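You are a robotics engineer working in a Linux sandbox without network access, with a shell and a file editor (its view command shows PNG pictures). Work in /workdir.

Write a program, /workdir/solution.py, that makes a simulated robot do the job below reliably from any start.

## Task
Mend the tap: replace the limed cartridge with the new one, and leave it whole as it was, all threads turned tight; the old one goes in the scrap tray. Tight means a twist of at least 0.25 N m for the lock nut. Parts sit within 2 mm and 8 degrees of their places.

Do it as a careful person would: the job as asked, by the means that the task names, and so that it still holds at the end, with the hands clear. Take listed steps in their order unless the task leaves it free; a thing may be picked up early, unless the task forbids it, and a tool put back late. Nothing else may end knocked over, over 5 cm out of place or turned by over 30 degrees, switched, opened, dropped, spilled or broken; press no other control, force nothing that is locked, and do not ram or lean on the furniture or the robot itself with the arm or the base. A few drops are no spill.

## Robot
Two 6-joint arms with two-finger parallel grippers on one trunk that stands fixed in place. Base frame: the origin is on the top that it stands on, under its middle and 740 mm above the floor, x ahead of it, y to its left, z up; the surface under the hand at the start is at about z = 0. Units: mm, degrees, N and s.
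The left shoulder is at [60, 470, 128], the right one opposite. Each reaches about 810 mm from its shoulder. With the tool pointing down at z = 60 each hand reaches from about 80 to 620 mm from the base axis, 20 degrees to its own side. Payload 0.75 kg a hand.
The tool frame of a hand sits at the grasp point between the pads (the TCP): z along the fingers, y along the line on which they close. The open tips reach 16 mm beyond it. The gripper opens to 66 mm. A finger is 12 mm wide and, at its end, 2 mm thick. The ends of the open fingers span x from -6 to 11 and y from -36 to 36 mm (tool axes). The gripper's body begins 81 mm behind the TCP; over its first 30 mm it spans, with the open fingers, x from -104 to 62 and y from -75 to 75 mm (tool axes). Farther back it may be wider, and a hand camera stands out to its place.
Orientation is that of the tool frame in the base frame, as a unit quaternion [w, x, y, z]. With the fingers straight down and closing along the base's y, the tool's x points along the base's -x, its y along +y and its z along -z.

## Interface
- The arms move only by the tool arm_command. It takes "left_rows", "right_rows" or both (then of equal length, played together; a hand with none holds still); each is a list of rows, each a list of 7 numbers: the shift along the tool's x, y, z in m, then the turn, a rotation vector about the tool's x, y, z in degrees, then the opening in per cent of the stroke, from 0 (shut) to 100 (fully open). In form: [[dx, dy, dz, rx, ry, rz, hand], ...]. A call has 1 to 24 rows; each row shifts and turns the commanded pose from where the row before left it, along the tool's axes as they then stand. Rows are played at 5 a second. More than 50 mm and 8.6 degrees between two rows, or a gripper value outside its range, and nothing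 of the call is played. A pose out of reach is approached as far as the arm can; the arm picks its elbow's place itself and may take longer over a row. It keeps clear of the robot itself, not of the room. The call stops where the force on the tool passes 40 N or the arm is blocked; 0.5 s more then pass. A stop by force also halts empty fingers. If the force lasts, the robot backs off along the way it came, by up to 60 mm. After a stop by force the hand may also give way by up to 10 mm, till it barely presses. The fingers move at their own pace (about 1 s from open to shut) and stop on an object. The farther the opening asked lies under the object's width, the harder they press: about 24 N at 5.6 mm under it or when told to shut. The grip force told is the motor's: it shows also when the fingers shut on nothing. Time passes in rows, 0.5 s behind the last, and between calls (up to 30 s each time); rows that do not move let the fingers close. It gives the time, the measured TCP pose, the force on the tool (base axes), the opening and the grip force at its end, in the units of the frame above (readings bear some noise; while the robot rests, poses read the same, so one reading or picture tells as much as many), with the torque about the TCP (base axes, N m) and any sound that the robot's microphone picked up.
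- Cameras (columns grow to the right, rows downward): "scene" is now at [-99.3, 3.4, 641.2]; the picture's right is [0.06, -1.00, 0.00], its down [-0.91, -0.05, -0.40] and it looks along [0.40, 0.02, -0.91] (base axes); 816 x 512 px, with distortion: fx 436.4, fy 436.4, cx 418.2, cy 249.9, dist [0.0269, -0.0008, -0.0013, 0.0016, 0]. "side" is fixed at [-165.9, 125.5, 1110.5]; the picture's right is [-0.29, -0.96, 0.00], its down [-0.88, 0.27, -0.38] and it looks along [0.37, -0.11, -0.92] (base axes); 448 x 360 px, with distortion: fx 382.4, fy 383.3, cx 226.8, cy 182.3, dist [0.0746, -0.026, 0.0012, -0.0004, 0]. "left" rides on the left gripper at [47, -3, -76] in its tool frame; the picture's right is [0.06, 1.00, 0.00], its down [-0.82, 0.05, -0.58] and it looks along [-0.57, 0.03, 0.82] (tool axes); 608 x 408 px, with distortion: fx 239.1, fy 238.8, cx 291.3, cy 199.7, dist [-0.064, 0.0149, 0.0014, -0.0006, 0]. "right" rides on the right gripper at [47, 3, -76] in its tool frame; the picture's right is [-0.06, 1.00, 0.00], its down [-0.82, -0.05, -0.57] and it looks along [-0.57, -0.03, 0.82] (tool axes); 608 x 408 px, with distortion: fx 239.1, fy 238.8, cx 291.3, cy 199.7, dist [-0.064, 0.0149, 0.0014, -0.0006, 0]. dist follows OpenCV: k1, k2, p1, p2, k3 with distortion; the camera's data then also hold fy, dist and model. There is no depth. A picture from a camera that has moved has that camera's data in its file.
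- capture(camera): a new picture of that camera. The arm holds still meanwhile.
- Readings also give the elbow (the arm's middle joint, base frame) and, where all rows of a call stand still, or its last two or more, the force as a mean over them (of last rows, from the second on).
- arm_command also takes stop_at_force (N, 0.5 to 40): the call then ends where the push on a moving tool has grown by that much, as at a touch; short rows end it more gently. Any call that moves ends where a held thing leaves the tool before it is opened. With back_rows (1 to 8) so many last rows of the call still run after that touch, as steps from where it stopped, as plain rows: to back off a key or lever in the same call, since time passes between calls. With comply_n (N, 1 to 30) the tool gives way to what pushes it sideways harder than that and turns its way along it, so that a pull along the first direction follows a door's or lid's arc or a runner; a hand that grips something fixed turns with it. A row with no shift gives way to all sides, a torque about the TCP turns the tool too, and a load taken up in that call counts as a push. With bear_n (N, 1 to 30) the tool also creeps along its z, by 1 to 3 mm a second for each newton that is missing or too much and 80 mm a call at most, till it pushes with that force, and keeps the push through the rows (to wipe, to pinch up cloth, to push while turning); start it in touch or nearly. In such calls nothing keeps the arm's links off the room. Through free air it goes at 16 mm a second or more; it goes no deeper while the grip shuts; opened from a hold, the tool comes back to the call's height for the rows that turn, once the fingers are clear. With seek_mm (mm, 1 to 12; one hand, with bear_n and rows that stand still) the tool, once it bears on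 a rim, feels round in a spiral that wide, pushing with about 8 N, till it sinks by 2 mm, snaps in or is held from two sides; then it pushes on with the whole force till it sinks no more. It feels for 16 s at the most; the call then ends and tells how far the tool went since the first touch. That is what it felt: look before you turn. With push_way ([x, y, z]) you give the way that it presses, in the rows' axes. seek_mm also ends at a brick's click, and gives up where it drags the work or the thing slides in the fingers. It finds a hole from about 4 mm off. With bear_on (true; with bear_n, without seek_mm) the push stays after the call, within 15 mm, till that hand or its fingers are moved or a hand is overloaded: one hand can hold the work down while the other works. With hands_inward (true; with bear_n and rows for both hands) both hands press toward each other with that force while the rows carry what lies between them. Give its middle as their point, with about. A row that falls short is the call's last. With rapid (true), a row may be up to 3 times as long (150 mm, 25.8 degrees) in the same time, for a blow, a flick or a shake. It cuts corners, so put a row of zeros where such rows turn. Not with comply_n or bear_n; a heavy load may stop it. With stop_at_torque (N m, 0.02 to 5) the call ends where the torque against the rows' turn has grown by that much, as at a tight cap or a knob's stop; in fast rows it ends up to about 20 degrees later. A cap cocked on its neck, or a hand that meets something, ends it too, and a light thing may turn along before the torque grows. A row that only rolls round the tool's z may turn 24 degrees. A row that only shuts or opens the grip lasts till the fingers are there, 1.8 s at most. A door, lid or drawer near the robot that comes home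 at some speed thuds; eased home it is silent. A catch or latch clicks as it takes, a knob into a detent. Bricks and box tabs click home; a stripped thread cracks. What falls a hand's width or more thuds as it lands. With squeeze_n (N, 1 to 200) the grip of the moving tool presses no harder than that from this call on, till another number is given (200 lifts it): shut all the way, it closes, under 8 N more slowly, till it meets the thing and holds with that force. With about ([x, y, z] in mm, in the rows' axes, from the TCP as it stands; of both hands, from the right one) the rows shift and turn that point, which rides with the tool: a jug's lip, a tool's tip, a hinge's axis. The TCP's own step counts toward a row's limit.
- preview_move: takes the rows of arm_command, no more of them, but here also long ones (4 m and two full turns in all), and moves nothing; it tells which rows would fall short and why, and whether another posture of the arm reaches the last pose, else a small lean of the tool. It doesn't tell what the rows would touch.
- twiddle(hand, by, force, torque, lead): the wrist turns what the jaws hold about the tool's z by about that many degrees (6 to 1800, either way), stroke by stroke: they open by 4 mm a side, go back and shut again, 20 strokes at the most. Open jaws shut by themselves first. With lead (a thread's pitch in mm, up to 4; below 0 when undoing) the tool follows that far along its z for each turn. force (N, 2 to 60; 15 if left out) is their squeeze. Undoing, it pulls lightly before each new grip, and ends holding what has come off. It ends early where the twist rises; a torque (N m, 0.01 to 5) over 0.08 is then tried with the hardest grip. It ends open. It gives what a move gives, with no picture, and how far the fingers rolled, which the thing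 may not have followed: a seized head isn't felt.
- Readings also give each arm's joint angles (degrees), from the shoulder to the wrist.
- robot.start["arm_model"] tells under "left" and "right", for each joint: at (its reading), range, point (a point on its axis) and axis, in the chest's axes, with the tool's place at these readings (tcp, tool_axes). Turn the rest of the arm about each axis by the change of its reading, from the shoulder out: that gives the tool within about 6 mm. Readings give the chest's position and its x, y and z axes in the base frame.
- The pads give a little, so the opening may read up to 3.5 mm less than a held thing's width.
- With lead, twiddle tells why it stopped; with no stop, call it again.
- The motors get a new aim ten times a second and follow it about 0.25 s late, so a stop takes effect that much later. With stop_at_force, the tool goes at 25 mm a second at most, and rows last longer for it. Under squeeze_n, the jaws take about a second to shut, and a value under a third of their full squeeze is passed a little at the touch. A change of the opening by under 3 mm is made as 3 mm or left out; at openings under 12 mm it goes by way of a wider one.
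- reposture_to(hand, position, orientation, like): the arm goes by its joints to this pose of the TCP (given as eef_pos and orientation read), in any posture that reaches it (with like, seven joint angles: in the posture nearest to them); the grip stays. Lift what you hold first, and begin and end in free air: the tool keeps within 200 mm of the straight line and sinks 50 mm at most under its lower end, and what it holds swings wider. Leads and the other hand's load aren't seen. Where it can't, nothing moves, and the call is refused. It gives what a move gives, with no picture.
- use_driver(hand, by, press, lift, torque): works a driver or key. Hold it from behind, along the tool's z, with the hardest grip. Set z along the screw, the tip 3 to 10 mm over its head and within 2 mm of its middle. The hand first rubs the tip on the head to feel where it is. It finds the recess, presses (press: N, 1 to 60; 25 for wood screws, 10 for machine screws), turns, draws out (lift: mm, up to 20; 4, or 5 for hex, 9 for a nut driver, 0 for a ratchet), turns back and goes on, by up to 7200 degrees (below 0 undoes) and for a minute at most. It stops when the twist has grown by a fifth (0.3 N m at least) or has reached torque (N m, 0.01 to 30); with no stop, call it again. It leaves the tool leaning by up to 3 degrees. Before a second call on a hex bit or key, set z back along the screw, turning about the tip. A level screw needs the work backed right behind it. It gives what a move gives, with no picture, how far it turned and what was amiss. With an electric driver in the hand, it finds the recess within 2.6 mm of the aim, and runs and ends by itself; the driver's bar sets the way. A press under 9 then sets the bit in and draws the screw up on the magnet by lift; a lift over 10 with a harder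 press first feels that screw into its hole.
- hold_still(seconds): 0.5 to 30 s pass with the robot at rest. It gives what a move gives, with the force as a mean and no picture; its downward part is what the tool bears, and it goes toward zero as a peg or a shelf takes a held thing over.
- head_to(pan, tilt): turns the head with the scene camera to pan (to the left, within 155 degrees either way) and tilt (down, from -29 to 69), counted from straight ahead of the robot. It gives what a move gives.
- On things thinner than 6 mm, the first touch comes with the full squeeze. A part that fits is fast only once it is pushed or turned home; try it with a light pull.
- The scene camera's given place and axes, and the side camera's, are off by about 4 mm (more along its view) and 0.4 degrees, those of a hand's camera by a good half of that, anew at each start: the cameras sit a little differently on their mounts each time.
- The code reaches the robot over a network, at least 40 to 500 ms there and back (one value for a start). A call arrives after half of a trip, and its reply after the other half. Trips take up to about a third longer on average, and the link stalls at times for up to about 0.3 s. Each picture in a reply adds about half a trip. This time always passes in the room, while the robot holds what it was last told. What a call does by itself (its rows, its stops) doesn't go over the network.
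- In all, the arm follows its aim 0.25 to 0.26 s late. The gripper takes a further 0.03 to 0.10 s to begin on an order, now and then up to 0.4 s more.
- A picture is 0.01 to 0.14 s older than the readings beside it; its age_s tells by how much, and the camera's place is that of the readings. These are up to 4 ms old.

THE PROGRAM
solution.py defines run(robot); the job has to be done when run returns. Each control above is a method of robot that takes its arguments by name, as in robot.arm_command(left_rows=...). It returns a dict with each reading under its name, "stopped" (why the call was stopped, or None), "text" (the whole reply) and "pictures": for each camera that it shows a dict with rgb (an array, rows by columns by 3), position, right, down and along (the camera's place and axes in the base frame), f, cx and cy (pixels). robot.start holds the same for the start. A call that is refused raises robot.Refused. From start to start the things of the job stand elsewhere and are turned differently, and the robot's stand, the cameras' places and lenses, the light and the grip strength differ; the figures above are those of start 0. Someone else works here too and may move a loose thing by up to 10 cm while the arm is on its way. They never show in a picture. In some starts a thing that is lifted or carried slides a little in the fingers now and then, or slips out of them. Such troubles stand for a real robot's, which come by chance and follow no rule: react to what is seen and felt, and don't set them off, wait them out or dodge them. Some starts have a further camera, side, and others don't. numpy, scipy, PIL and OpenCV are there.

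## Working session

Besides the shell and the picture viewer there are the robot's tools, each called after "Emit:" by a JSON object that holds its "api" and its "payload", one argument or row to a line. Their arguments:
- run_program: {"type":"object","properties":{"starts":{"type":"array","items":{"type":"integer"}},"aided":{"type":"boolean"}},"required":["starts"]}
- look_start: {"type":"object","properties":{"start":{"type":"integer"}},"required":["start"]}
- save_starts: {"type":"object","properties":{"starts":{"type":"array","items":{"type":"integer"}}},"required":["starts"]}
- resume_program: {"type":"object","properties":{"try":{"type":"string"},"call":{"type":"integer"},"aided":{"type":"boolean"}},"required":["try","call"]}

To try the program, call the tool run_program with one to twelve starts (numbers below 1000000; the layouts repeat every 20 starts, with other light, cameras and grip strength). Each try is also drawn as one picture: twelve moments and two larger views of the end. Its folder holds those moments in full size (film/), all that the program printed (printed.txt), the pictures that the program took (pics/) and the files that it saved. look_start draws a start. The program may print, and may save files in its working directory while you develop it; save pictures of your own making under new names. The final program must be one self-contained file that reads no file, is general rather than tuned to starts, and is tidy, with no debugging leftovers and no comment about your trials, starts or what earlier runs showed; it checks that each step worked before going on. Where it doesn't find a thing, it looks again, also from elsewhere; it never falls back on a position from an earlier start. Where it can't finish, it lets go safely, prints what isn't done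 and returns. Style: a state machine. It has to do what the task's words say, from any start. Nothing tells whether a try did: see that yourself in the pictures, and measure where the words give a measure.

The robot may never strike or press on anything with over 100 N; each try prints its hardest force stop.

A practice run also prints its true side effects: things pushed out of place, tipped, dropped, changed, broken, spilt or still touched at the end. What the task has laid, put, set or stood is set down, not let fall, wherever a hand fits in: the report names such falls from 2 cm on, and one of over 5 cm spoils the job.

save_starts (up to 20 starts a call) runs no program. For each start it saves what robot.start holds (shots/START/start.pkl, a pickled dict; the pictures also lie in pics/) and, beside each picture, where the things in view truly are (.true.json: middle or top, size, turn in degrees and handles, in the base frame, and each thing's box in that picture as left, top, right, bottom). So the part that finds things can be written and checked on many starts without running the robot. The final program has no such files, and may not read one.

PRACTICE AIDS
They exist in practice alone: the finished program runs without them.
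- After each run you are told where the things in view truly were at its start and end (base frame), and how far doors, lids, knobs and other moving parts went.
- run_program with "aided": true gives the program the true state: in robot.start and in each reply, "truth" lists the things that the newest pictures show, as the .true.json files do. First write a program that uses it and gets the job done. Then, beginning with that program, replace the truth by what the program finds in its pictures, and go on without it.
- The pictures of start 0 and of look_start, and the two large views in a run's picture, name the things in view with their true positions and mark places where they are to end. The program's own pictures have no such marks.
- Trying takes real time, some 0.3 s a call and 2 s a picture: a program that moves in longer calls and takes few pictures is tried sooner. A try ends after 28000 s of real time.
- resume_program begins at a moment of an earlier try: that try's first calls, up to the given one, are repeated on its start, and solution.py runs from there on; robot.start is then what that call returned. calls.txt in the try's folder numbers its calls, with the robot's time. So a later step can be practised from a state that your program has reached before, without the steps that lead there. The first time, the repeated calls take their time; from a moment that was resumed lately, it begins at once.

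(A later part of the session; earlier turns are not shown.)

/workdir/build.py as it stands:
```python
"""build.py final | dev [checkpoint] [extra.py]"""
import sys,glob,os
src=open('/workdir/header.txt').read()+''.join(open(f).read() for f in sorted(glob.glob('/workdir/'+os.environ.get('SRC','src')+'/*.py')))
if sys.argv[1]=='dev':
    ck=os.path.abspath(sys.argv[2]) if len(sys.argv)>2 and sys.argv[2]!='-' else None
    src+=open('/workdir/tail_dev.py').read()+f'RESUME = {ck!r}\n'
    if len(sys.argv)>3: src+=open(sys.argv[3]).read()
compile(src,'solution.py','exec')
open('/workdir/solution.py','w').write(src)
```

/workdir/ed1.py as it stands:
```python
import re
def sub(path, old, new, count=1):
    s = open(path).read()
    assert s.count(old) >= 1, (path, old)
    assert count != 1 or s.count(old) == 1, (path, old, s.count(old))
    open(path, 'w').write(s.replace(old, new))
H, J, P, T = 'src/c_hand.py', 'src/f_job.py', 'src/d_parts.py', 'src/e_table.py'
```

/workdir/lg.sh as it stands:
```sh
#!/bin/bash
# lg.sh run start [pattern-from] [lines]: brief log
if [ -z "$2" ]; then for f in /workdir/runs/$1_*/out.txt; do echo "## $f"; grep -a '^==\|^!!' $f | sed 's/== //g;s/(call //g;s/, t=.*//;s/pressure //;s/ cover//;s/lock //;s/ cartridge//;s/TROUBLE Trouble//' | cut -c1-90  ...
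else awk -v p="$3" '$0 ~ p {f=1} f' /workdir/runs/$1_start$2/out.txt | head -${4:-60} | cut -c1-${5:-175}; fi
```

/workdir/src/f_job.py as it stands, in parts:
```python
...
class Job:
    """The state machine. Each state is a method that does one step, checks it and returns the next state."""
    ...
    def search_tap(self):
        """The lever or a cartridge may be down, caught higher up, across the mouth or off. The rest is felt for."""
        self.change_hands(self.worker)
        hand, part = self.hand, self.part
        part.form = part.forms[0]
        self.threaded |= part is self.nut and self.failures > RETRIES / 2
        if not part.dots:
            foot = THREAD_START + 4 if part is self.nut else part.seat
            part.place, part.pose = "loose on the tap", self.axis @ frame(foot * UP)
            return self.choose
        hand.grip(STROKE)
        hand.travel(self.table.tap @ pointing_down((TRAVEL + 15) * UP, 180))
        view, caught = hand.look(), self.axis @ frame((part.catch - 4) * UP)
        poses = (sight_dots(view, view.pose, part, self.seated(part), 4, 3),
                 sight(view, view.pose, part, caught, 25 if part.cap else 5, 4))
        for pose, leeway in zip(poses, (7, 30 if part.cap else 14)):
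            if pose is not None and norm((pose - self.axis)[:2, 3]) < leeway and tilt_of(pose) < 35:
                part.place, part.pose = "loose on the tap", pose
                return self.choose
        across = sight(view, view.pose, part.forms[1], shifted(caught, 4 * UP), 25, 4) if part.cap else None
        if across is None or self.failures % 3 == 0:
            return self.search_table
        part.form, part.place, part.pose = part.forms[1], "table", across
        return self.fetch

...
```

```bash
cd /workdir && sed -n 40,286p src/c_hand.py
```

```text
    def __init__(self, robot, side):
        self.robot, self.side = robot, side
        self.arm = Kinematics(robot.start["arm_model"][side], np.array(robot.start["chest position"]))
        self.offsets = np.zeros(6)
        self.mount = CAMERA_MOUNT[side]
        self.fingers = None   # a picture of the open fingers, and their edges in it
        self.doubt = 12.0     # how far the height of what its camera sees may be off
        self.load = None      # the part that it holds,
        self.clasp = 0.0      # and the opening that it took it with
        self.read(robot.start)
        self.lead = np.zeros(6)
        self.opening = min(STROKE, self.width + 0.5)

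    def read(self, reply):
        def value(name):
            return np.array(reply[f"{self.side}_{name}"], float)

        self.reply = reply
        w, x, y, z = value("orientation")
        told = frame(value("eef_pos"), Rotation.from_quat([x, y, z, w]).as_matrix())
        angles = value("joint angles")[self.arm.used]
        jacobian, left = self.arm.linear(angles, told)
        weight = np.array([8.0, 8, 8, 20, 20, 20])
        self.q = angles + np.linalg.lstsq(np.vstack([jacobian * weight[:, None], 25 * np.eye(6)]),
                                          np.r_[left * weight, np.zeros(6)], rcond=None)[0]
        self.force, self.moment = value("force"), value("moment")
        self.width = float(value("gripper_width"))

    @property
    def pose(self):
        return self.arm.pose(self.q + self.offsets)

    @property
    def position(self):
        return self.pose[:3, 3]

    @property
    def cruise(self):
        """The height at which the hand and its load clear the tap."""
        return TRAVEL if self.load is None else max(TRAVEL, 114 + self.load.held[2, 3])

    def correct_height(self, by):
        """Take the hand to be that much higher than was thought."""
        self.offsets = self.arm.solve(shifted(self.pose, by * UP), self.q + self.offsets) - self.q

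    def felt_lead(self):
        """How far each joint's command lies ahead of the joint, from the motors' torque."""
        _, points, axes = self.arm.chain(self.q)
        torque = (axes * (np.cross((points[4] - points) / 1000, self.force) + self.moment)).sum(1)
        lead = JOINT_GIVE * np.abs(torque)
        return -np.sign(torque) * np.maximum(np.minimum(lead, FRICTION_PLAY), PUSH_SHARE * lead)

    def reckon(self, lead):
        """Trust a reckoned lead, within the friction's play, unless the torque shows a push."""
        felt = self.felt_lead()
        pushed = np.abs(felt) > FRICTION_PLAY + 0.6 * PUSH_SHARE
        self.lead = np.where(pushed, felt, np.clip(lead, -FRICTION_PLAY, FRICTION_PLAY))

    def look(self):
        """A picture from the hand's camera, taken when the arm has come to rest."""
        command = self.q + self.lead
        self.read(self.robot.hold_still(seconds=1.0))
        self.lead = command - self.q
        view = View(self.robot.capture(camera=self.side)["pictures"][self.side], self.pose @ self.mount)
        view.q = self.q
        view.hide_fingers(self.mount, self.width)
        return view

    def mount_errors(self, change, scale=0.5):
        """How badly a change of the camera's mount fits the fingers' edges and the mount's play."""
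        view, edges = self.fingers
        errors = edge_errors(view, CAMERA_MOUNT[self.side] @ nudge(change), edges)
        return np.r_[tempered(errors, scale), 0.4 * change / MOUNT_PLAY]

    def find_mount(self):
        """Find out how the camera sits on the hand, from where it sees the open fingers."""
        self.grip(STROKE)
        view, change = self.look(), np.zeros(6)
        for reach in (14, 6, 2.5):
            self.fingers = view, finger_edges(view, CAMERA_MOUNT[self.side] @ nudge(change), STROKE, reach)
            change = least_squares(self.mount_errors, change, args=(reach / 4,)).x
        self.mount = CAMERA_MOUNT[self.side] @ nudge(change)

    def joints_for(self, goal):
        """Joint readings for a true pose, with the wrist's roll in its range; None if out of reach."""
        q = self.q + self.offsets
        swing = wrap(heading(goal[:3, 3] - self.arm.shoulder) - heading(self.position - self.arm.shoulder))
        turn = wrap(yaw_of(goal) - yaw_of(self.pose))
        q[0] += swing * np.sign(self.arm.axes[0, 2])
        q[5] = wrap(q[5] + (turn - swing) * np.sign(self.arm.axes[5, 2]))
        q = self.arm.solve(goal, q)
        return None if q is None or q[2] < 14 else q - self.offsets

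    def reaches(self, goal):
        """Whether the hand gets to the goal, and can come down to it, without leaning and with roll to spare."""
        joints = [self.joints_for(shifted(goal, z * UP)) for z in (0, 45)]
        return all(q is not None and abs(q[5]) < ROLL_LIMIT for q in joints)

    def joints_leaning(self, goal):
        """Joint readings for the goal, with the tool leaning outwards by as little as it takes to get there."""
        axis = np.cross(unit(heading(goal[:3, 3] - self.arm.shoulder)), UP)
        for lean in range(0, 31, 2):
            q = self.joints_for(frame(goal[:3, 3], rot(lean * axis) @ goal[:3, :3]))
            if q is not None:
                return q
        return None

    def path(self, goals, step):
        """Joint readings along straight lines through the goals, or in a bow round the trunk."""
        q, pose, path = self.q, self.pose, []
        for goal in goals:
            end = self.joints_leaning(goal)
            if end is None:
                raise Trouble("a place is out of reach")
            shift = goal[:3, 3] - pose[:3, 3]
            count = max(1, math.ceil(norm(shift) / step), math.ceil(np.abs(end - q).max() / 6.0))
            room = min(TRUNK_ROOM, norm(pose[:2, 3]), norm(goal[:2, 3]))
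            for i in range(1, count + 1):
                between, place = q + (end - q) * i / count, pose[:3, 3] + shift * i / count
                place[:2] *= max(1.0, room / norm(place[:2]))
                axes = self.arm.pose(between + self.offsets)[:3, :3]
                straight = self.arm.solve(frame(place, axes), between + self.offsets)
                path.append(between if straight is None else straight - self.offsets)
            q, pose = end, goal
        return path

    def send(self, rows, opening=None, **options):
        """Play rows, and then move the fingers if an opening is given. Returns why it stopped, if it did."""
        rows = [[*map(float, row), float(100 * self.opening / STROKE)] for row in rows]
        if opening is not None:
            self.opening = float(min(STROKE, opening))
            rows += [[0.0] * 6 + [100 * self.opening / STROKE]] * 2
        self.read(self.robot.arm_command(**{f"{self.side}_rows": rows}, **options))
        self.lead = np.zeros(6) if "bear_n" in options else self.felt_lead()
        stopped = self.reply["stopped"]
        if self.load is not None and (self.width < 0.85 * self.clasp or "left the tool" in str(stopped)):
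            raise Slip(f"the {self.load.name} slipped")
        return stopped or next((name for name in self.reply if "out of reach" in name), None)

    def play(self, commands, **options):
        """Play joint commands as rows."""
        aim, rows = self.q + self.lead, []
        for command in commands:
            for parts in itertools.count(1):
                stations = [aim + (command - aim) * i / parts for i in range(parts + 1)]
                steps = [inv(self.arm.pose(a)) @ self.arm.pose(b) for a, b in zip(stations, stations[1:])]
                if all(norm(s[:3, 3]) < 49 and norm(rotvec(s[:3, :3])) < 8.5 for s in steps):
                    break
            rows += [[*(s[:3, 3] / 1000), *rotvec(s[:3, :3])] for s in steps]
            aim = command
        for first in range(0, len(rows), 24):
            stopped = self.send(rows[first:first + 24], **options)
            if stopped:
                return stopped
        self.lead = aim - self.q
        return None

    def move(self, *goals, step=30.0, **options):
        """Go through the goals, each joint's command leading it by its friction. Returns why it stopped."""
        start, mark, way = self.q, self.q.copy(), np.zeros(6)
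        lead, commands = np.clip(self.lead, -FRICTION_PLAY, FRICTION_PLAY), []
        for q in self.path(goals, step):
            moves = np.abs(q - mark) > 0.04
            way[moves], mark[moves] = np.sign(q - mark)[moves], q[moves]
            commands.append(q + np.where(way == 0, lead, way * FRICTION_PLAY))
        stopped = self.play(commands, **options)
        if not stopped:
            followed = (self.q - start) * way > 0.03
            self.reckon(self.lead + 0.6 * followed * (way * FRICTION_PLAY - self.lead))
        return stopped

    def feel(self, goal, force=12.0, step=8.0):
        """Go slowly to the goal, more firmly after a stop, which friction may cause. Returns whether it got there."""
        way = np.sign(goal[2, 3] - self.position[2])
        for more in (0, 3, 7, 12):
            before = self.position
            stopped = self.move(goal, step=step, stop_at_force=force + more)
            if not stopped or (more > 3 and norm(self.position - before) < 2):
                break
        return way * (goal[2, 3] - self.position[2]) < (4 if stopped else 9)

    def aimed(self, q, point, aim):
        """The command for the joints q, with the wrist, which has little friction, steering a point over the aim."""
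        pose, points, axes = self.arm.chain(q + self.offsets)
        tip = apply(pose, point)
        sway = np.radians(np.cross(axes[3:5], tip - points[3:5]))[:, :2].T
        command = q + self.lead
        command[3:5] = q[3:5] + np.linalg.solve(sway, (aim - tip)[:2])
        return command

    def lower(self, aim, point=(0, 0, 0)):
        """Let a point of the tool sink to the aim in small steps. Returns whether it got there without resting."""
        lag, free = 0.0, np.clip(abs(self.force[2]), 2.0, 8.0)
        for step in range(30):
            tip = apply(self.pose, point)
            drop = np.clip(tip[2] - aim[2], 0, 2.5)
            if drop < 0.7 and (step > 1 or norm((tip - aim)[:2]) < 0.6):
                return True
            q = self.arm.solve(shifted(self.pose, -drop * UP), self.q + self.offsets)
            if q is None or self.play([self.aimed(q - self.offsets, point, aim)] * 2):
                break
            sunk = tip[2] - apply(self.pose, point)[2]
            lag = max(0.0, lag + drop - sunk)
            if lag > 13 or (lag > 2.5 and sunk < 0.6 and self.force[2] > free + 5):
                break
        return False

    def grope(self, aim, point, radius, twist):
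        """Rub a point of the tool lightly round the aim in a spiral, and roll the wrist there and back."""
        commands = []
        for i in range(1, 24):
            q = self.q + [0, 0, 0, 0, 0, twist * math.sin(2 * math.pi * i / 23)]
            commands.append(self.aimed(q, point, aim + radius * min(i / 16, (23 - i) / 7) * unit(52 * i)))
        self.play(commands, bear_n=1.8)
        self.lead = np.zeros(6)

    def rise(self, z=None):
        """Go straight up to that height, or else to the one for travelling."""
        goal = at_height(self.pose, z or self.cruise)
        if goal[2, 3] - self.position[2] > 8 and self.move(shifted(self.pose, 6 * UP), goal, step=10):
            raise Trouble("the hand is held down")

    def travel(self, goal):
        """Rise, and go across to the goal, or to above it if it is too low to travel to."""
        self.rise()
        goal = at_height(goal, max(goal[2, 3], self.cruise))
        if self.move(goal, goal) and norm(self.position - goal[:3, 3]) > 12:
            raise Trouble("the hand was stopped on its way")

    def bear(self, force, depth, **options):
        """Creep down, by about that depth at the most, till the tool presses with that force."""
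        self.send([[0.0] * 6] * min(24, 2 + math.ceil(depth / 3)), bear_n=force, **options)

    def roll(self, by, rate, **options):
        """Turn the wrist, clockwise as seen from above. Returns why it stopped, if it did."""
        count = math.ceil(abs(by) / rate)
        for first in range(0, count, 24):
            stopped = self.send([[0, 0, 0, 0, 0, by / count]] * min(24, count - first), **options)
            if stopped:
                return stopped
        return None

    def grip(self, opening):
        """Move the fingers. Before they take or let go, the command's lead is taken back, lest the arm creep on."""
        command = self.q if 0 in (opening, self.opening) else self.q + self.lead
        self.play([command], opening=opening)
        self.reckon(command - self.q)
```

```bash
cd /workdir && python3 - <<'E'
from ed1 import *
sub(J, "        if across is None or self.failures % 3 == 0:\n", "        if across is None:\n")
E
cat x_stop.py; cat > x_stop2.py <<'E'
def EXTRA(job):
    _choose = Job.choose
    def choose(j):
        if j.plan and j.part is j.new: return None
        return _choose(j)
    Job.choose = choose
E
python3 build.py dev runs/079_start820/ck_278.pkl x_stop2.py; awk 'length>120' src/*.py
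```

```text
def _stop(job):
    log('STOP'); return None
Job.fetch = _stop
```

Emit:
{"api": "resume_program", "payload": {
  "try": "079_start820",
  "call": 278,
  "aided": true
}}

```text
start 820: the program ran to its end; ended at 874 s after 177 calls; force stops 0; side effects: none; picture: runs/080_start820/film.png
truly, at the start (base frame, mm): cartridge middle [274.0, 257.0, 40.0], turned 58.0 degrees; dome cover middle [238.0, 170.0, 95.0], turned -90.0 degrees; tap lever middle [204.0, 170.0, 132.0], turned -90.0 degrees; scrap tray top [226.0, -127.0, 4.0], turned -107.0 degrees; toilet roll middle [418.0, -450.0, 49.0], turned -11.0 degrees; leaflet middle [485.0, 219.0, 133.0], turned -103.0 degrees
truly, at the end (base frame, mm): cartridge middle [274.0, 257.0, 40.0], turned 58.0 degrees; pressure ring middle [287.0, 48.0, 5.0], turned -90.0 degrees; dome cover middle [338.0, 349.0, 19.0], turned -91.0 degrees; tap lever middle [195.0, 39.0, 17.0], turned -91.0 degrees; lock nut middle [72.0, 196.0, 15.0], turned -33.0 degrees; limed cartridge middle [225.0, -114.0, 21.0], turned 86.0 degrees; scrap tray top [226.0, -127.0, 4.0], turned -107.0 degrees; toilet roll middle [418.0, -450.0, 49.0], turned -11.0 degrees; leaflet middle [485.0, 219.0, 133.0], turned -103.0 degrees
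Setback: something is in the way to the limed cartridge.
The limed cartridge is in the tray.
```

```bash
cd /workdir && ./lg.sh 080; ./lg.sh 080 820 '' 40 150 | sed 's/  */ /g;s/{.*//'; python3 build.py dev runs/079_start832/ck_163.pkl x_stop2.py
```

```text
## /workdir/runs/080_start820/out.txt
recover limed 278;search_tap limed 279;fetch limed 283;scrap limed 302;fetch limed 313;!!  something is in the way to the limed;recover limed 322;search_table limed 324;fetch limed 383;scrap limed 401;fetch limed 411;scrap limed 434;check_tray limed 450;
== recover limed cartridge (call 278, t=510)
 [279] l1 opening=80 [38.5 -38. 182.6][0.2 0.] y-109.8 F=[ 2 -3 0] Mz=-0.01 w=66.0 
== search_tap limed cartridge (call 279, t=511)
 [280] l1 opening=66 [38.3 -38. 182.6][0.2 0.] y-109.8 F=[ 2 -2 0] Mz=-0.04 w=66.0 
 [281] l13 [-0.3 -0.2 196.5][-0.1 -0.3] y179.9 F=[ 3 -5 2] Mz=0.1 w=66.0 
 [283] LOOK limed cartridge=[ 8. 10. 102.]/-10.0/t99
 sight_dots limed cartridge: None
 sight_cartridge limed cartridge: None 
 sight_fallen limed cartridge: [0.7 -4. 90.8][0.5 1.] y-113.1 
== fetch limed cartridge (call 283, t=518)
 [284] l1 opening=66 [-0.6 0.2 196.4][-0.1 -0.2] y179.9 F=[ 1 -3 1] Mz=0.06 w=66.0 
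 [285] l24 [8.3 13.2 191.][0.1 -0.4] y-35.4 F=[ 2 -4 1] Mz=-0.05 w=66.0 
 [286] l18 [12.7 22. 185.4][0.1 -0.2] y67.0 F=[ 3 -4 1] Mz=-0.07 w=66.0 
 [288] LOOK limed cartridge=[ 8. 10. 102.]/-10.0/t99
 sight_fallen limed cartridge: [-1.7 -7.7 92.9][0.5 1.3] y-111.8 
 [289] l3 [-0.6 -6.2 181.6][0. -0.1] y67.9 F=[-3 5 -2] Mz=-0.08 w=66.0 
 [290] l2 sforce=12 [-1. -6.6 167.1][0.1 -0.2] y68.4 F=[ 1 -1 2] Mz=-0.01 w=66.0 
 [292] LOOK limed cartridge=[ 8. 10. 102.]/-10.0/t99
 sight_fallen limed cartridge: [-0.5 -5.4 90.5][0.3 0.9] y-111.3 
 [293] l1 opening=52 [-1.6 -6.1 165.5][0.1 0.3] y68.4 F=[0 1 1] Mz=-0.04 w=52.0 
 [294] l2 sforce=12 [0.4 -3.7 146.1][-0. 0.2] y68.8 F=[1 0 3] Mz=0.04 w=52.0 
 [296] LOOK limed cartridge=[ 8. 10. 102.]/-10.0/t99
 sight_fallen limed cartridge: [-0.2 -5.4 89.8][0.4 0.9] y-110.9 
 [297] l3 sforce=12 [-0.1 -2.8 124.5][-0.2 -0.1] y69.2 F=[ 0 -1 3] Mz=-0.03 w=52.0 
 [298] l2 [0.3 -3.9 121.6][-0.1 -0.5] y69.5 F=[1 0 3] Mz=-0.08 w=52.0 
 [299] l2 [0.3 -4. 119.7][-0.1 -0.5] y69.5 F=[ 1 -1 2] Mz=-0.04 w=52.0 
 [300] l2 [0.4 -4.4 118.3][-0.1 -0.5] y69.5 F=[0 0 2] Mz=0.0 w=52.0 
 [301] l1 opening=0 [0.7 -4.8 118.1][-0. -0.6] y69.5 F=[ 1 -1 1] Mz=-0.08 w=33.5 
 [302] l7 [0. -4.2 179.4][-0.4 -0.1] y69.5 F=[ 0 0 -4] Mz=-0.05 w=33.5 
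== scrap limed cartridge (call 302, t=552)
 [303] l24 [-88.1 -51.2 181.][0.6 0.6] y-86.9 F=[-2 5 -3] Mz=0.05 w=33.5 
 [304] l6 [-106.9 -60.1 181.5][0.7 0.7] y-119.6 F=[-1 4 -3] Mz=0.07 w=33.5 
 [305] l12 sforce=12 [-103.8 -62.2 40.3][0.3 0.3] y-119.3 F=[-1 -2 0] Mz=-0.04 w=33.5 
 [306] l2 [-105.1 -61.3 37.5][-0.1 0.8] y-119.0 F=[0 0 1] Mz=-0.07 w=33.5 
 [307] l2 [-105.6 -59.2 34.4][-0.2 0.9] y-119.0 F=[ 0 -2 2] Mz=-0.04 w=33.5 
 [308] l2 [-105.7 -60.7 33.][-0.3 0.5] y-118.8 F=[ 0 -1 2] Mz=-0.01 w=33.5 
 [309] l2 [-105.9 -61.6 32.7][-0.3 0.3] y-118.8 F=[-1 1 6] Mz=0.03 w=33.5 
 [310] l2 [-105.7 -61.8 32.6][-0.3 0.2] y-118.8 F=[ 0 1 13] Mz=0.01 w=33.5 
 [311] l1 opening=52 [-106.6 -62.3 32.6][-0.5 0.1] y-118.7 F=[ 0 -1 0] Mz=0.02 w=51.5 
 [312] l16 [-106.9 -60.8 179.][-0.4 0.1] y-118.4 F=[ 0 0 -3] Mz=-0.02 w=51.5 
```

Emit:
{"api": "resume_program", "payload": {
  "try": "079_start832",
  "call": 163,
  "aided": true
}}

```text
start 832: the program ran to its end; ended at 428 s after 98 calls; force stops 0; side effects: none; picture: runs/081_start832/film.png
truly, at the start (base frame, mm): cartridge middle [82.0, 215.0, 40.0], turned 89.0 degrees; dome cover middle [238.0, 120.0, 95.0], turned -90.0 degrees; tap lever middle [204.0, 120.0, 132.0], turned -90.0 degrees; scrap tray top [168.0, -110.0, 4.0], turned -97.0 degrees; toilet roll middle [418.0, -500.0, 49.0], turned -11.0 degrees; leaflet middle [507.0, 131.0, 133.0], turned -102.0 degrees; airer arm middle [498.0, -220.0, 6.0], turned 6.0 degrees
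truly, at the end (base frame, mm): cartridge middle [82.0, 215.0, 40.0], turned 89.0 degrees; pressure ring middle [374.0, 228.0, 5.0], turned -52.0 degrees; dome cover middle [307.0, 272.0, 19.0], turned -79.0 degrees; tap lever middle [221.0, 264.0, 17.0], turned -90.0 degrees; lock nut middle [349.0, 373.0, 15.0], turned -34.0 degrees; limed cartridge middle [167.0, -116.0, 44.0], turned -94.0 degrees; scrap tray top [168.0, -110.0, 4.0], turned -97.0 degrees; toilet roll middle [418.0, -500.0, 49.0], turned -11.0 degrees; airer arm middle [498.0, -220.0, 6.0], turned 6.0 degrees; leaflet middle [507.0, 131.0, 133.0], turned -102.0 degrees
The pressure ring is on the table.
The limed cartridge is in the tray.
```

```bash
cd /workdir && python3 build.py final && python3 unused.py; awk 'length>120' solution.py; wc -l solution.py; cat header.txt; cat src/a_geom.py; sed -n 1,40p src/c_hand.py
```

```text
2050 solution.py
"""Mend the tap: take it apart, scrap the limed cartridge, put the new one in and build the tap up again."""
import itertools
import math
from dataclasses import dataclass

import cv2
import numpy as np
from scipy.ndimage import gaussian_filter1d, map_coordinates
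from scipy.optimize import least_squares
from scipy.signal import fftconvolve
from scipy.spatial.transform import Rotation

# ---------------------------------------------------------------- geometry (mm, degrees)

UP = np.array([0.0, 0.0, 1.0])
inv = np.linalg.inv
norm = np.linalg.norm


def rot(vector):
    """Rotation matrix of a rotation vector."""
    return cv2.Rodrigues(np.radians(np.asarray(vector, float)))[0]


def rotvec(matrix):
    return Rotation.from_matrix(matrix).as_rotvec(degrees=True)


def frame(position=(0, 0, 0), axes=None):
    pose = np.eye(4)
    pose[:3, 3] = position
    if axes is not None:
        pose[:3, :3] = axes
    return pose


def nudge(six):
    """The pose of a shift and a rotation vector."""
    return frame(six[:3], rot(six[3:6]))


def apply(pose, points):
    return np.asarray(points, float) @ pose[:3, :3].T + pose[:3, 3]


def squared_up(matrix):
    u, _, v = np.linalg.svd(matrix)
    return u @ v


def wrap(angle):
    return (angle + 180.0) % 360.0 - 180.0


def heading(vector):
    return math.degrees(math.atan2(vector[1], vector[0]))


def unit(angle):
    return np.array([math.cos(math.radians(angle)), math.sin(math.radians(angle)), 0.0])


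def pointing_down(position, yaw, lean=0.0):
    """Tool pose with the fingers down; at yaw 0 the hand camera is on the robot's side."""
    return frame(position, rot([0, 0, yaw]) @ np.diag([-1.0, 1.0, -1.0]) @ rot([0, lean, 0]))


def yaw_of(pose):
    return wrap(heading(pose[:3, 1]) - 90.0)


def shifted(pose, by):
    return frame(by) @ pose


def at_height(pose, z):
    return shifted(pose, [0, 0, z - pose[2, 3]])


def turned(position, yaw):
    return frame(position, rot([0, 0, yaw]))


def levelled(pose):
    return turned(pose[:3, 3], yaw_of(pose))


def tilt_of(pose):
    return math.degrees(math.acos(min(1.0, abs(pose[2, 2]))))


def turn_between(pose, other):
    return norm(rotvec(pose[:3, :3].T @ other[:3, :3]))


def circle(radius, z, count=48):
    angle = np.linspace(0, 2 * np.pi, count, endpoint=False)
    return np.c_[radius * np.cos(angle), radius * np.sin(angle), np.full(count, float(z))]


class Kinematics:
    """The six joints of one arm, from the robot's arm model."""

    def __init__(self, model, chest):
        self.used = [i for i, axis in enumerate(model["axis"]) if any(axis)]
        self.at = np.array(model["at"])[self.used]
        self.limits = np.array(model["range"])[self.used]
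        self.points = np.array(model["point"])[self.used] + chest
        axes = np.array(model["axis"])[self.used]
        self.axes = axes / norm(axes, axis=1)[:, None]
        self.tool = frame(np.array(model["tcp"]) + chest, squared_up(np.array(model["tool_axes"]).T))
        self.shoulder = self.points[1]

    def chain(self, q):
        """The tool's pose, and each joint's place and axis."""
        pose, points, axes = np.eye(4), [], []
        for point, axis, angle in zip(self.points, self.axes, q - self.at):
            points.append(apply(pose, point))
            axes.append(pose[:3, :3] @ axis)
            turn = rot(axis * angle)
            pose = pose @ frame(point - turn @ point, turn)
        return pose @ self.tool, np.array(points), np.array(axes)

    def pose(self, q):
        return self.chain(q)[0]

    def linear(self, q, goal):
        """The Jacobian at q and what is left to the goal."""
        pose, points, axes = self.chain(q)
        jacobian = np.vstack([np.radians(np.cross(axes, pose[:3, 3] - points)).T, axes.T])
        return jacobian, np.r_[goal[:3, 3] - pose[:3, 3], rotvec(goal[:3, :3] @ pose[:3, :3].T)]

    def solve(self, goal, q):
        """Joint angles near q that reach the goal, or None."""
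        for _ in range(40):
            jacobian, left = self.linear(q, goal)
            if norm(left) < 0.005:
                inside = np.all(q > self.limits[:, 0] + 1) and np.all(q < self.limits[:, 1] - 1)
                return q if inside else None
            step = np.linalg.solve(jacobian.T @ jacobian + 1e-4 * np.eye(6), jacobian.T @ left)
            q = q + step * min(1.0, 20.0 / np.abs(step).max())
        return None


# ---------------------------------------------------------------- one arm

STROKE = 66.0
TIPS = 16.0          # how far the fingers reach beyond the TCP
PADS = np.array([1.5, 0.0, 10.0])   # the middle between the pads, in the tool frame
TRAVEL = 182.0       # TCP height at which the hand and its load clear the tap
TRUNK_ROOM = 175.0   # the hand keeps this far from the trunk's axis on its way
ROLL_LIMIT = 160.0
FRICTION_PLAY = np.array([0.32, 0.50, 0.40, 0.06, 0.06, 0.28])   # command lead that a joint needs to move
JOINT_GIVE = np.array([0.72, 0.72, 0.72, 1.4, 1.4, 4.0])         # degrees of lead for each N m that friction shows
PUSH_SHARE = np.array([0.26, 0.26, 0.26, 1.0, 1.0, 1.0])         # a push on the tool takes this share of that lead
CAMERA_MOUNT = {"left": nudge([47.0, -2.7, -75.65, -28.1, -26.48, 83.59]),
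                "right": nudge([47.0, 2.75, -75.1, -26.93, -28.55, 90.2])}
MOUNT_PLAY = np.array([1.2, 1.2, 2.5, 0.25, 0.25, 0.25])


class Trouble(Exception):
    """A step that did not work."""


class Slip(Trouble):
    """A part got away from the fingers."""


def hand_points(opening):
    """Points round the two tapering fingers, the camera, the gripper's body and the wrist (tool frame)."""
    fingers = [[x, side * y, TIPS - up] for side in (-1, 1) for up in range(0, 98, 12)
               for x in (-5 - 0.13 * up, 10 + 0.32 * up) for y in (opening / 2, opening / 2 + 3 + 0.42 * up)]
    body = [[x, y, z] for x in np.linspace(-104, 72, 8) for y in np.linspace(-75, 75, 7) for z in (-81, -111)]
    camera = [[x, y, -62.0] for x in (40, 72) for y in (-22, 22)]
    wrist = [circle(55, z, 8) for z in range(-110, -261, -30)]
    return np.vstack([fingers, body, camera, *wrist])


class Hand:
    """An arm that is told true poses: it makes up for joint offsets and friction."""

    def __init__(self, robot, side):
```

```bash
cd /workdir && grep -n '#' solution.py | grep -v -- '-----' | cut -c1-150; grep -n -i -E 'truth|open\(|pickle|print\(|\.info|start [0-9]|trial|run [0-9]' solution.py
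```

```text
344:TIPS = 16.0          # how far the fingers reach beyond the TCP
345:PADS = np.array([1.5, 0.0, 10.0])   # the middle between the pads, in the tool frame
346:TRAVEL = 182.0       # TCP height at which the hand and its load clear the tap
347:TRUNK_ROOM = 175.0   # the hand keeps this far from the trunk's axis on its way
349:FRICTION_PLAY = np.array([0.32, 0.50, 0.40, 0.06, 0.06, 0.28])   # command lead that a joint needs to move
350:JOINT_GIVE = np.array([0.72, 0.72, 0.72, 1.4, 1.4, 4.0])         # degrees of lead for each N m that friction shows
351:PUSH_SHARE = np.array([0.26, 0.26, 0.26, 1.0, 1.0, 1.0])         # a push on the tool takes this share of that lead
383:        self.fingers = None   # a picture of the open fingers, and their edges in it
384:        self.doubt = 12.0     # how far the height of what its camera sees may be off
385:        self.load = None      # the part that it holds,
386:        self.clasp = 0.0      # and the opening that it took it with
631:# The wrist swings the lever's handle under its hub; standing on the handle's end, it then turns on in the fingers.
647:    grip: float              # height of the TCP over its foot when it is held
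648:    width: float             # what the gripper reads then
649:    shape: tuple = None      # its outer wall, and the circles of its bore from the top down, as (radius, height)
650:    cap: tuple = None        # the wall of a narrower cap on top, which has a square stem between the dots
651:    dots: tuple = None       # distance and height of its red and blue dot; the red one is towards y
652:    pieces: list = None      # if it has neither shape nor dots: the corners of its convex pieces
653:    handle: float = 0.0      # how far along x a handle or stem stands out
654:    tipped: int = 0          # how far it has tipped over
655:    swing: tuple = ()        # the way of the pads, as (x, z, lean), that turns it back,
656:    becomes: int = 0         # and which of the part's forms it has then
657:    edge: int = 0            # if it stands on its edge: the side of y that its foot faces, and that the pads swing to
684:        self.seat = seat      # height of its foot when it is in place
685:        self.catch = catch    # height of its foot where it may catch on the way there
686:        self.slack = slack    # this close to its seat, there is nothing more for it to catch on
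687:        self.place = place    # tap, loose on the tap, hand, table, tray or unknown
688:        self.pose = None      # in the base frame, when it is not in a hand
689:        self.held = None      # in the tool frame, when it is
1084:WORK_AREA = 510.0    # parts are looked for this far round the tap,
1085:WORK_DEPTH = 280.0   # but no farther behind it than this
1086:MOVED = 110.0        # how far someone else may move a part
1275:                (-180, 212, -20, 5), (-180, 185, 0, 0))     # yaw, height, step back and lean of the hand
1277:WRIST_SWING = 150.0     # the wrist rolls from this far on one side to as far on the other
1278:THREAD_START = 82.0     # height of the nut's foot where its thread begins to take
1279:THREAD_LENGTH = 700.0   # the nut turns by more than this before it is tight
1280:TIGHT = 0.42            # N m beyond the wrist's friction
1281:TIGHT_AT_LEAST = 0.32   # accepted where the fingers slip on the nut before that
1282:SLIDE = 22.0            # how far a part can slide down in the fingers and still be held
1283:WORKING_REACH = 560.0   # how far from its shoulder a hand works with ease
1326:        self.hand = self.worker       # the hand in use
1327:        self.scrapper = self.worker   # the hand that is to put the limed cartridge in the tray
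1336:        self.wound = 0.0      # how far the nut has been screwed on
1337:        self.relays = 0       # how often the limed cartridge has been left for the other hand
321:        trial = turned((0, 0, 0), yaw) @ camera
322:        scores = sum(weight * sample(blue, view.project(points + out * normals, trial) + shifts).sum(1)
325:            centre = view.project([0.0, 0.0, 0.0], trial) + shifts[scores.argmax(), 0]
326:            best = scores.max(), shifted(trial, -view.on_level(centre, 0.0, trial)[0])
674:    def footprint(self):
1262:                        for points in (part.footprint(), hands))
1355:                print(f"Setback: {trouble}.")
1459:            print(f"The {part.name} is {'in' if goal == 'tray' else 'on'} the {goal}.")
1545:        print("The tap is mended.")
1550:        print(f"Not done: {left}.")
```

```bash
cd /workdir && cp -r src src_v15 && cp solution.py solution_v15.py
```

```text
(no output)
```

Emit:
{"api": "run_program", "payload": {
  "starts": [900,901,902,903,904,905,906,907,908,909,910,911],
  "aided": false
}}

```text
start 900: the program ran to its end; ended at 822 s after 484 calls; force stops 0; side effects: none; picture: runs/082_start900/film.png
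truly, at the start (base frame, mm): cartridge middle [274.0, 257.0, 40.0], turned 58.0 degrees; dome cover middle [238.0, 170.0, 95.0], turned -90.0 degrees; tap lever middle [204.0, 170.0, 132.0], turned -90.0 degrees; scrap tray top [226.0, -127.0, 4.0], turned -107.0 degrees; toilet roll middle [418.0, -450.0, 49.0], turned -11.0 degrees; leaflet middle [485.0, 219.0, 133.0], turned -103.0 degrees
truly, at the end (base frame, mm): cartridge middle [238.0, 170.0, 93.0], turned -91.0 degrees; dome cover middle [238.0, 170.0, 95.0], turned -91.0 degrees; tap lever middle [204.0, 170.0, 132.0], turned -91.0 degrees; limed cartridge middle [232.0, -122.0, 44.0], turned -93.0 degrees; scrap tray top [226.0, -127.0, 4.0], turned -107.0 degrees; toilet roll middle [418.0, -450.0, 49.0], turned -11.0 degrees; leaflet middle [485.0, 219.0, 133.0], turned -103.0 degrees
The lever is on the table.
The dome cover is on the table.
The lock nut is on the table.
The pressure ring is on the table.
The limed cartridge is in the tray.
The new cartridge is on the tap.
The pressure ring is on the tap.
The lock nut is on the tap.
The dome cover is on the tap.
The lever is on the tap.
The tap is mended.

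start 901: the program ran to its end; ended at 808 s after 461 calls; force stops 0; side effects: none; picture: runs/082_start901/film.png
truly, at the start (base frame, mm): cartridge middle [276.0, 255.0, 40.0], turned -128.0 degrees; dome cover middle [238.0, 120.0, 95.0], turned -90.0 degrees; tap lever middle [204.0, 120.0, 132.0], turned -90.0 degrees; scrap tray top [247.0, -105.0, 4.0], turned -116.0 degrees; toilet roll middle [418.0, -500.0, 49.0], turned -11.0 degrees; leaflet middle [469.0, 132.0, 133.0], turned -85.0 degrees; airer arm middle [498.0, -220.0, 6.0], turned 6.0 degrees
truly, at the end (base frame, mm): cartridge middle [238.0, 120.0, 93.0], turned -91.0 degrees; dome cover middle [239.0, 120.0, 95.0], turned -90.0 degrees; tap lever middle [204.0, 120.0, 132.0], turned -91.0 degrees; limed cartridge middle [244.0, -101.0, 44.0], turned -93.0 degrees; scrap tray top [247.0, -105.0, 4.0], turned -116.0 degrees; toilet roll middle [418.0, -500.0, 49.0], turned -11.0 degrees; airer arm middle [498.0, -220.0, 6.0], turned 6.0 degrees; leaflet middle [469.0, 132.0, 133.0], turned -85.0 degrees
The lever is on the table.
The dome cover is on the table.
The lock nut is on the table.
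The pressure ring is on the table.
The limed cartridge is in the tray.
The new cartridge is on the tap.
The pressure ring is on the tap.
The lock nut is on the tap.
The dome cover is on the tap.
The lever is on the tap.
The tap is mended.

start 902: the program ran to its end; ended at 915 s after 496 calls; force stops 0; side effects: none; picture: runs/082_start902/film.png
truly, at the start (base frame, mm): cartridge middle [270.0, 116.0, 40.0], turned -53.0 degrees; dome cover middle [388.0, 70.0, 95.0], turned -90.0 degrees; tap lever middle [354.0, 70.0, 132.0], turned -90.0 degrees; scrap tray top [255.0, -80.0, 4.0], turned -121.0 degrees; scrap tray middle [255.0, -80.0, 15.0], turned -121.0 degrees; leaflet middle [635.0, 14.0, 133.0], turned -91.0 degrees
truly, at the end (base frame, mm): cartridge middle [388.0, 70.0, 93.0], turned -89.0 degrees; dome cover middle [387.0, 70.0, 95.0], turned -90.0 degrees; tap lever middle [354.0, 70.0, 132.0], turned -89.0 degrees; limed cartridge middle [260.0, -82.0, 44.0], turned -89.0 degrees; scrap tray top [255.0, -80.0, 4.0], turned -121.0 degrees; toilet roll middle [568.0, -550.0, 49.0], turned -11.0 degrees
The lever is on the table.
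The dome cover is on the table.
The lock nut is on the table.
The pressure ring is on the table.
The limed cartridge is in the tray.
The new cartridge is on the tap.
Setback: the pressure ring is no longer where it was.
The pressure ring is on the tap.
The lock nut is on the tap.
The dome cover is on the tap.
The lever is on the tap.
The tap is mended.

start 903: the program ran to its end; ended at 861 s after 494 calls; force stops 0; side effects: none; picture: runs/082_start903/film.png
truly, at the start (base frame, mm): cartridge middle [199.0, 155.0, 40.0], turned 49.0 degrees; dome cover middle [338.0, 120.0, 95.0], turned -90.0 degrees; tap lever middle [304.0, 120.0, 132.0], turned -90.0 degrees; scrap tray top [249.0, -147.0, 4.0], turned -61.0 degrees; toilet roll middle [518.0, -500.0, 49.0], turned -11.0 degrees; leaflet middle [564.0, 68.0, 133.0], turned -98.0 degrees
truly, at the end (base frame, mm): cartridge middle [338.0, 120.0, 93.0], turned -90.0 degrees; dome cover middle [337.0, 120.0, 95.0], turned -91.0 degrees; tap lever middle [304.0, 120.0, 132.0], turned -90.0 degrees; limed cartridge middle [254.0, -148.0, 44.0], turned -91.0 degrees; scrap tray top [249.0, -147.0, 4.0], turned -61.0 degrees; toilet roll middle [518.0, -500.0, 49.0], turned -11.0 degrees; scrap tray middle [249.0, -147.0, 15.0], turned -61.0 degrees
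The lever is on the table.
The dome cover is on the table.
The lock nut is on the table.
Setback: the cartridge came up with the ring.
The pressure ring is on the table.
The limed cartridge is in the tray.
The new cartridge is on the tap.
The pressure ring is on the tap.
The lock nut is on the tap.
The dome cover is on the tap.
The lever is on the tap.
The tap is mended.

start 904: the program ran to its end; ended at 930 s after 486 calls; force stops 0; side effects: none; picture: runs/082_start904/film.png
truly, at the start (base frame, mm): cartridge middle [414.0, 127.0, 40.0], turned 58.0 degrees; dome cover middle [338.0, 20.0, 95.0], turned -90.0 degrees; tap lever middle [304.0, 20.0, 132.0], turned -90.0 degrees; scrap tray top [236.0, -158.0, 4.0], turned -121.0 degrees; scrap tray middle [236.0, -158.0, 15.0], turned -121.0 degrees; leaflet middle [606.0, 2.0, 133.0], turned -101.0 degrees
truly, at the end (base frame, mm): cartridge middle [338.0, 20.0, 93.0], turned -90.0 degrees; dome cover middle [338.0, 21.0, 95.0], turned -91.0 degrees; tap lever middle [304.0, 20.0, 132.0], turned -90.0 degrees; limed cartridge middle [245.0, -161.0, 44.0], turned -87.0 degrees; scrap tray top [236.0, -158.0, 4.0], turned -121.0 degrees; toilet roll middle [518.0, -600.0, 49.0], turned -11.0 degrees; scrap tray middle [236.0, -158.0, 15.0], turned -121.0 degrees; airer arm middle [598.0, -320.0, 6.0], turned 6.0 degrees
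The lever is on the table.
The dome cover is on the table.
The lock nut is on the table.
The pressure ring is on the table.
The limed cartridge is in the tray.
The new cartridge is on the tap.
The pressure ring is on the tap.
The lock nut is on the tap.
The dome cover is on the tap.
The lever is on the tap.
The tap is mended.

start 905: the program ran to its end; ended at 894 s after 513 calls; force stops 0; side effects: none; picture: runs/082_start905/film.png
truly, at the start (base frame, mm): cartridge middle [145.0, 218.0, 40.0], turned 123.0 degrees; dome cover middle [238.0, 170.0, 95.0], turned -90.0 degrees; tap lever middle [204.0, 170.0, 132.0], turned -90.0 degrees; scrap tray top [151.0, -110.0, 4.0], turned -93.0 degrees; toilet roll middle [418.0, -450.0, 49.0], turned -11.0 degrees; leaflet middle [468.0, 186.0, 133.0], turned -97.0 degrees
truly, at the end (base frame, mm): cartridge middle [238.0, 170.0, 93.0], turned -90.0 degrees; dome cover middle [237.0, 170.0, 95.0], turned -90.0 degrees; tap lever middle [204.0, 170.0, 132.0], turned -90.0 degrees; limed cartridge middle [151.0, -114.0, 44.0], turned -92.0 degrees; scrap tray top [151.0, -110.0, 4.0], turned -93.0 degrees; toilet roll middle [418.0, -450.0, 49.0], turned -11.0 degrees; leaflet middle [468.0, 186.0, 133.0], turned -97.0 degrees
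The lever is on the table.
The dome cover is on the table.
The lock nut is on the table.
The pressure ring is on the table.
The limed cartridge is in the tray.
Setback: the new cartridge has to be taken anew.
The new cartridge is on the tap.
The pressure ring is on the tap.
The lock nut is on the tap.
The dome cover is on the tap.
The lever is on the tap.
The tap is mended.

start 906: the program ran to its end; ended at 846 s after 494 calls; force stops 0; side effects: none; picture: runs/082_start906/film.png
truly, at the start (base frame, mm): cartridge middle [94.0, 196.0, 40.0], turned -95.0 degrees; dome cover middle [188.0, 70.0, 95.0], turned -90.0 degrees; tap lever middle [154.0, 70.0, 132.0], turned -90.0 degrees; scrap tray top [91.0, -208.0, 4.0], turned -79.0 degrees; toilet roll middle [368.0, -550.0, 49.0], turned -11.0 degrees; leaflet middle [424.0, -1.0, 133.0], turned -81.0 degrees; airer arm middle [448.0, -270.0, 6.0], turned 6.0 degrees
truly, at the end (base frame, mm): cartridge middle [188.0, 70.0, 93.0], turned -90.0 degrees; dome cover middle [187.0, 70.0, 95.0], turned -90.0 degrees; tap lever middle [154.0, 70.0, 132.0], turned -90.0 degrees; limed cartridge middle [98.0, -204.0, 44.0], turned -93.0 degrees; scrap tray top [91.0, -208.0, 4.0], turned -79.0 degrees; toilet roll middle [368.0, -550.0, 49.0], turned -11.0 degrees; airer arm middle [448.0, -270.0, 6.0], turned 6.0 degrees; scrap tray middle [91.0, -208.0, 15.0], turned -79.0 degrees
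The lever is on the table.
The dome cover is on the table.
The lock nut is on the table.
The pressure ring is on the table.
The limed cartridge is in the tray.
The new cartridge is on the tap.
The pressure ring is on the tap.
The lock nut is on the tap.
The dome cover is on the tap.
The lever is on the tap.
The tap is mended.

start 907: the program ran to its end; ended at 753 s after 452 calls; force stops 0; side effects: none; picture: runs/082_start907/film.png
truly, at the start (base frame, mm): cartridge middle [195.0, 272.0, 40.0], turned -146.0 degrees; dome cover middle [288.0, 120.0, 95.0], turned -90.0 degrees; tap lever middle [254.0, 120.0, 132.0], turned -90.0 degrees; scrap tray top [219.0, -97.0, 4.0], turned -109.0 degrees; toilet roll middle [468.0, -500.0, 49.0], turned -11.0 degrees; leaflet middle [523.0, 124.0, 133.0], turned -98.0 degrees
truly, at the end (base frame, mm): cartridge middle [288.0, 120.0, 93.0], turned -89.0 degrees; dome cover middle [288.0, 121.0, 95.0], turned -90.0 degrees; tap lever middle [254.0, 119.0, 132.0], turned -89.0 degrees; limed cartridge middle [219.0, -98.0, 44.0], turned -91.0 degrees; scrap tray top [219.0, -97.0, 4.0], turned -109.0 degrees; toilet roll middle [468.0, -500.0, 49.0], turned -11.0 degrees; airer arm middle [548.0, -220.0, 6.0], turned 6.0 degrees
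The lever is on the table.
The dome cover is on the table.
The lock nut is on the table.
The pressure ring is on the table.
The limed cartridge is in the tray.
The new cartridge is on the tap.
The pressure ring is on the tap.
The lock nut is on the tap.
The dome cover is on the tap.
The lever is on the tap.
The tap is mended.

start 908: the program ran to its end; ended at 839 s after 492 calls; force stops 0; side effects: none; picture: runs/082_start908/film.png
truly, at the start (base frame, mm): cartridge middle [293.0, 163.0, 40.0], turned 29.0 degrees; dome cover middle [188.0, 70.0, 95.0], turned -90.0 degrees; tap lever middle [154.0, 70.0, 132.0], turned -90.0 degrees; scrap tray top [21.0, -180.0, 4.0], turned -129.0 degrees; leaflet middle [443.0, 102.0, 133.0], turned -90.0 degrees; airer arm middle [448.0, -270.0, 6.0], turned 6.0 degrees; scrap tray middle [21.0, -180.0, 15.0], turned -129.0 degrees
truly, at the end (base frame, mm): cartridge middle [188.0, 70.0, 93.0], turned -90.0 degrees; dome cover middle [187.0, 70.0, 95.0], turned -90.0 degrees; tap lever middle [154.0, 70.0, 132.0], turned -90.0 degrees; limed cartridge middle [17.0, -166.0, 44.0], turned -84.0 degrees; scrap tray top [21.0, -180.0, 4.0], turned -129.0 degrees; toilet roll middle [368.0, -550.0, 49.0], turned -11.0 degrees; airer arm middle [448.0, -270.0, 6.0], turned 6.0 degrees; leaflet middle [443.0, 102.0, 133.0], turned -90.0 degrees
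The lever is on the table.
The dome cover is on the table.
Setback: the lock nut slipped.
The lock nut is on the table.
The pressure ring is on the table.
The limed cartridge is in the tray.
The new cartridge is on the tap.
The pressure ring is on the tap.
The lock nut is on the tap.
The dome cover is on the tap.
The lever is on the tap.
The tap is mended.

start 909: the program ran to its end; ended at 687 s after 425 calls; force stops 0; side effects: none; picture: runs/082_start909/film.png
truly, at the start (base frame, mm): cartridge middle [340.0, 116.0, 40.0], turned 75.0 degrees; dome cover middle [238.0, 170.0, 95.0], turned -90.0 degrees; tap lever middle [204.0, 170.0, 132.0], turned -90.0 degrees; scrap tray top [231.0, -19.0, 4.0], turned -109.0 degrees; toilet roll middle [418.0, -450.0, 49.0], turned -11.0 degrees; leaflet middle [529.0, 116.0, 133.0], turned -87.0 degrees
truly, at the end (base frame, mm): cartridge middle [238.0, 170.0, 93.0], turned -90.0 degrees; dome cover middle [238.0, 169.0, 95.0], turned -90.0 degrees; tap lever middle [204.0, 170.0, 132.0], turned -90.0 degrees; limed cartridge middle [234.0, -21.0, 44.0], turned -90.0 degrees; scrap tray top [231.0, -19.0, 4.0], turned -109.0 degrees; toilet roll middle [418.0, -450.0, 49.0], turned -11.0 degrees
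The lever is on the table.
The dome cover is on the table.
The lock nut is on the table.
The pressure ring is on the table.
The limed cartridge is in the tray.
The new cartridge is on the tap.
The pressure ring is on the tap.
The lock nut is on the tap.
The dome cover is on the tap.
The lever is on the tap.
The tap is mended.

start 910: the program ran to its end; ended at 852 s after 478 calls; force stops 0; side effects: none; picture: runs/082_start910/film.png
truly, at the start (base frame, mm): cartridge middle [240.0, 143.0, 40.0], turned 48.0 degrees; dome cover middle [338.0, 170.0, 95.0], turned -90.0 degrees; tap lever middle [304.0, 170.0, 132.0], turned -90.0 degrees; scrap tray top [167.0, -73.0, 4.0], turned -87.0 degrees; toilet roll middle [518.0, -450.0, 49.0], turned -11.0 degrees; leaflet middle [567.0, 106.0, 133.0], turned -86.0 degrees
truly, at the end (base frame, mm): cartridge middle [338.0, 170.0, 93.0], turned -89.0 degrees; dome cover middle [338.0, 170.0, 95.0], turned -90.0 degrees; tap lever middle [304.0, 169.0, 132.0], turned -89.0 degrees; limed cartridge middle [167.0, -73.0, 44.0], turned -90.0 degrees; scrap tray top [167.0, -73.0, 4.0], turned -87.0 degrees; toilet roll middle [518.0, -450.0, 49.0], turned -11.0 degrees
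The lever is on the table.
The dome cover is on the table.
The lock nut is on the table.
The pressure ring is on the table.
The limed cartridge is in the tray.
Setback: the new cartridge has to be taken anew.
The new cartridge is on the tap.
The pressure ring is on the tap.
The lock nut is on the tap.
The dome cover is on the tap.
The lever is on the tap.
The tap is mended.

start 911: the program ran to its end; ended at 960 s after 474 calls; force stops 0; side effects: none; picture: runs/082_start911/film.png
truly, at the start (base frame, mm): cartridge middle [344.0, 105.0, 40.0], turned -157.0 degrees; dome cover middle [338.0, 20.0, 95.0], turned -90.0 degrees; tap lever middle [304.0, 20.0, 132.0], turned -90.0 degrees; scrap tray top [277.0, -183.0, 4.0], turned -122.0 degrees; scrap tray middle [277.0, -183.0, 15.0], turned -122.0 degrees; leaflet middle [545.0, 4.0, 133.0], turned -72.0 degrees
truly, at the end (base frame, mm): cartridge middle [338.0, 20.0, 93.0], turned -91.0 degrees; dome cover middle [338.0, 21.0, 95.0], turned -90.0 degrees; tap lever middle [304.0, 20.0, 132.0], turned -91.0 degrees; limed cartridge middle [278.0, -178.0, 44.0], turned -90.0 degrees; scrap tray top [277.0, -183.0, 4.0], turned -122.0 degrees; toilet roll middle [518.0, -600.0, 49.0], turned -11.0 degrees; scrap tray middle [277.0, -183.0, 15.0], turned -122.0 degrees; airer arm middle [598.0, -320.0, 6.0], turned 6.0 degrees
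The lever is on the table.
The dome cover is on the table.
The lock nut is on the table.
The pressure ring is on the table.
The limed cartridge is in the tray.
The new cartridge is on the tap.
The pressure ring is on the tap.
The lock nut is on the tap.
The dome cover is on the tap.
The lever is on the tap.
The tap is mended.
```

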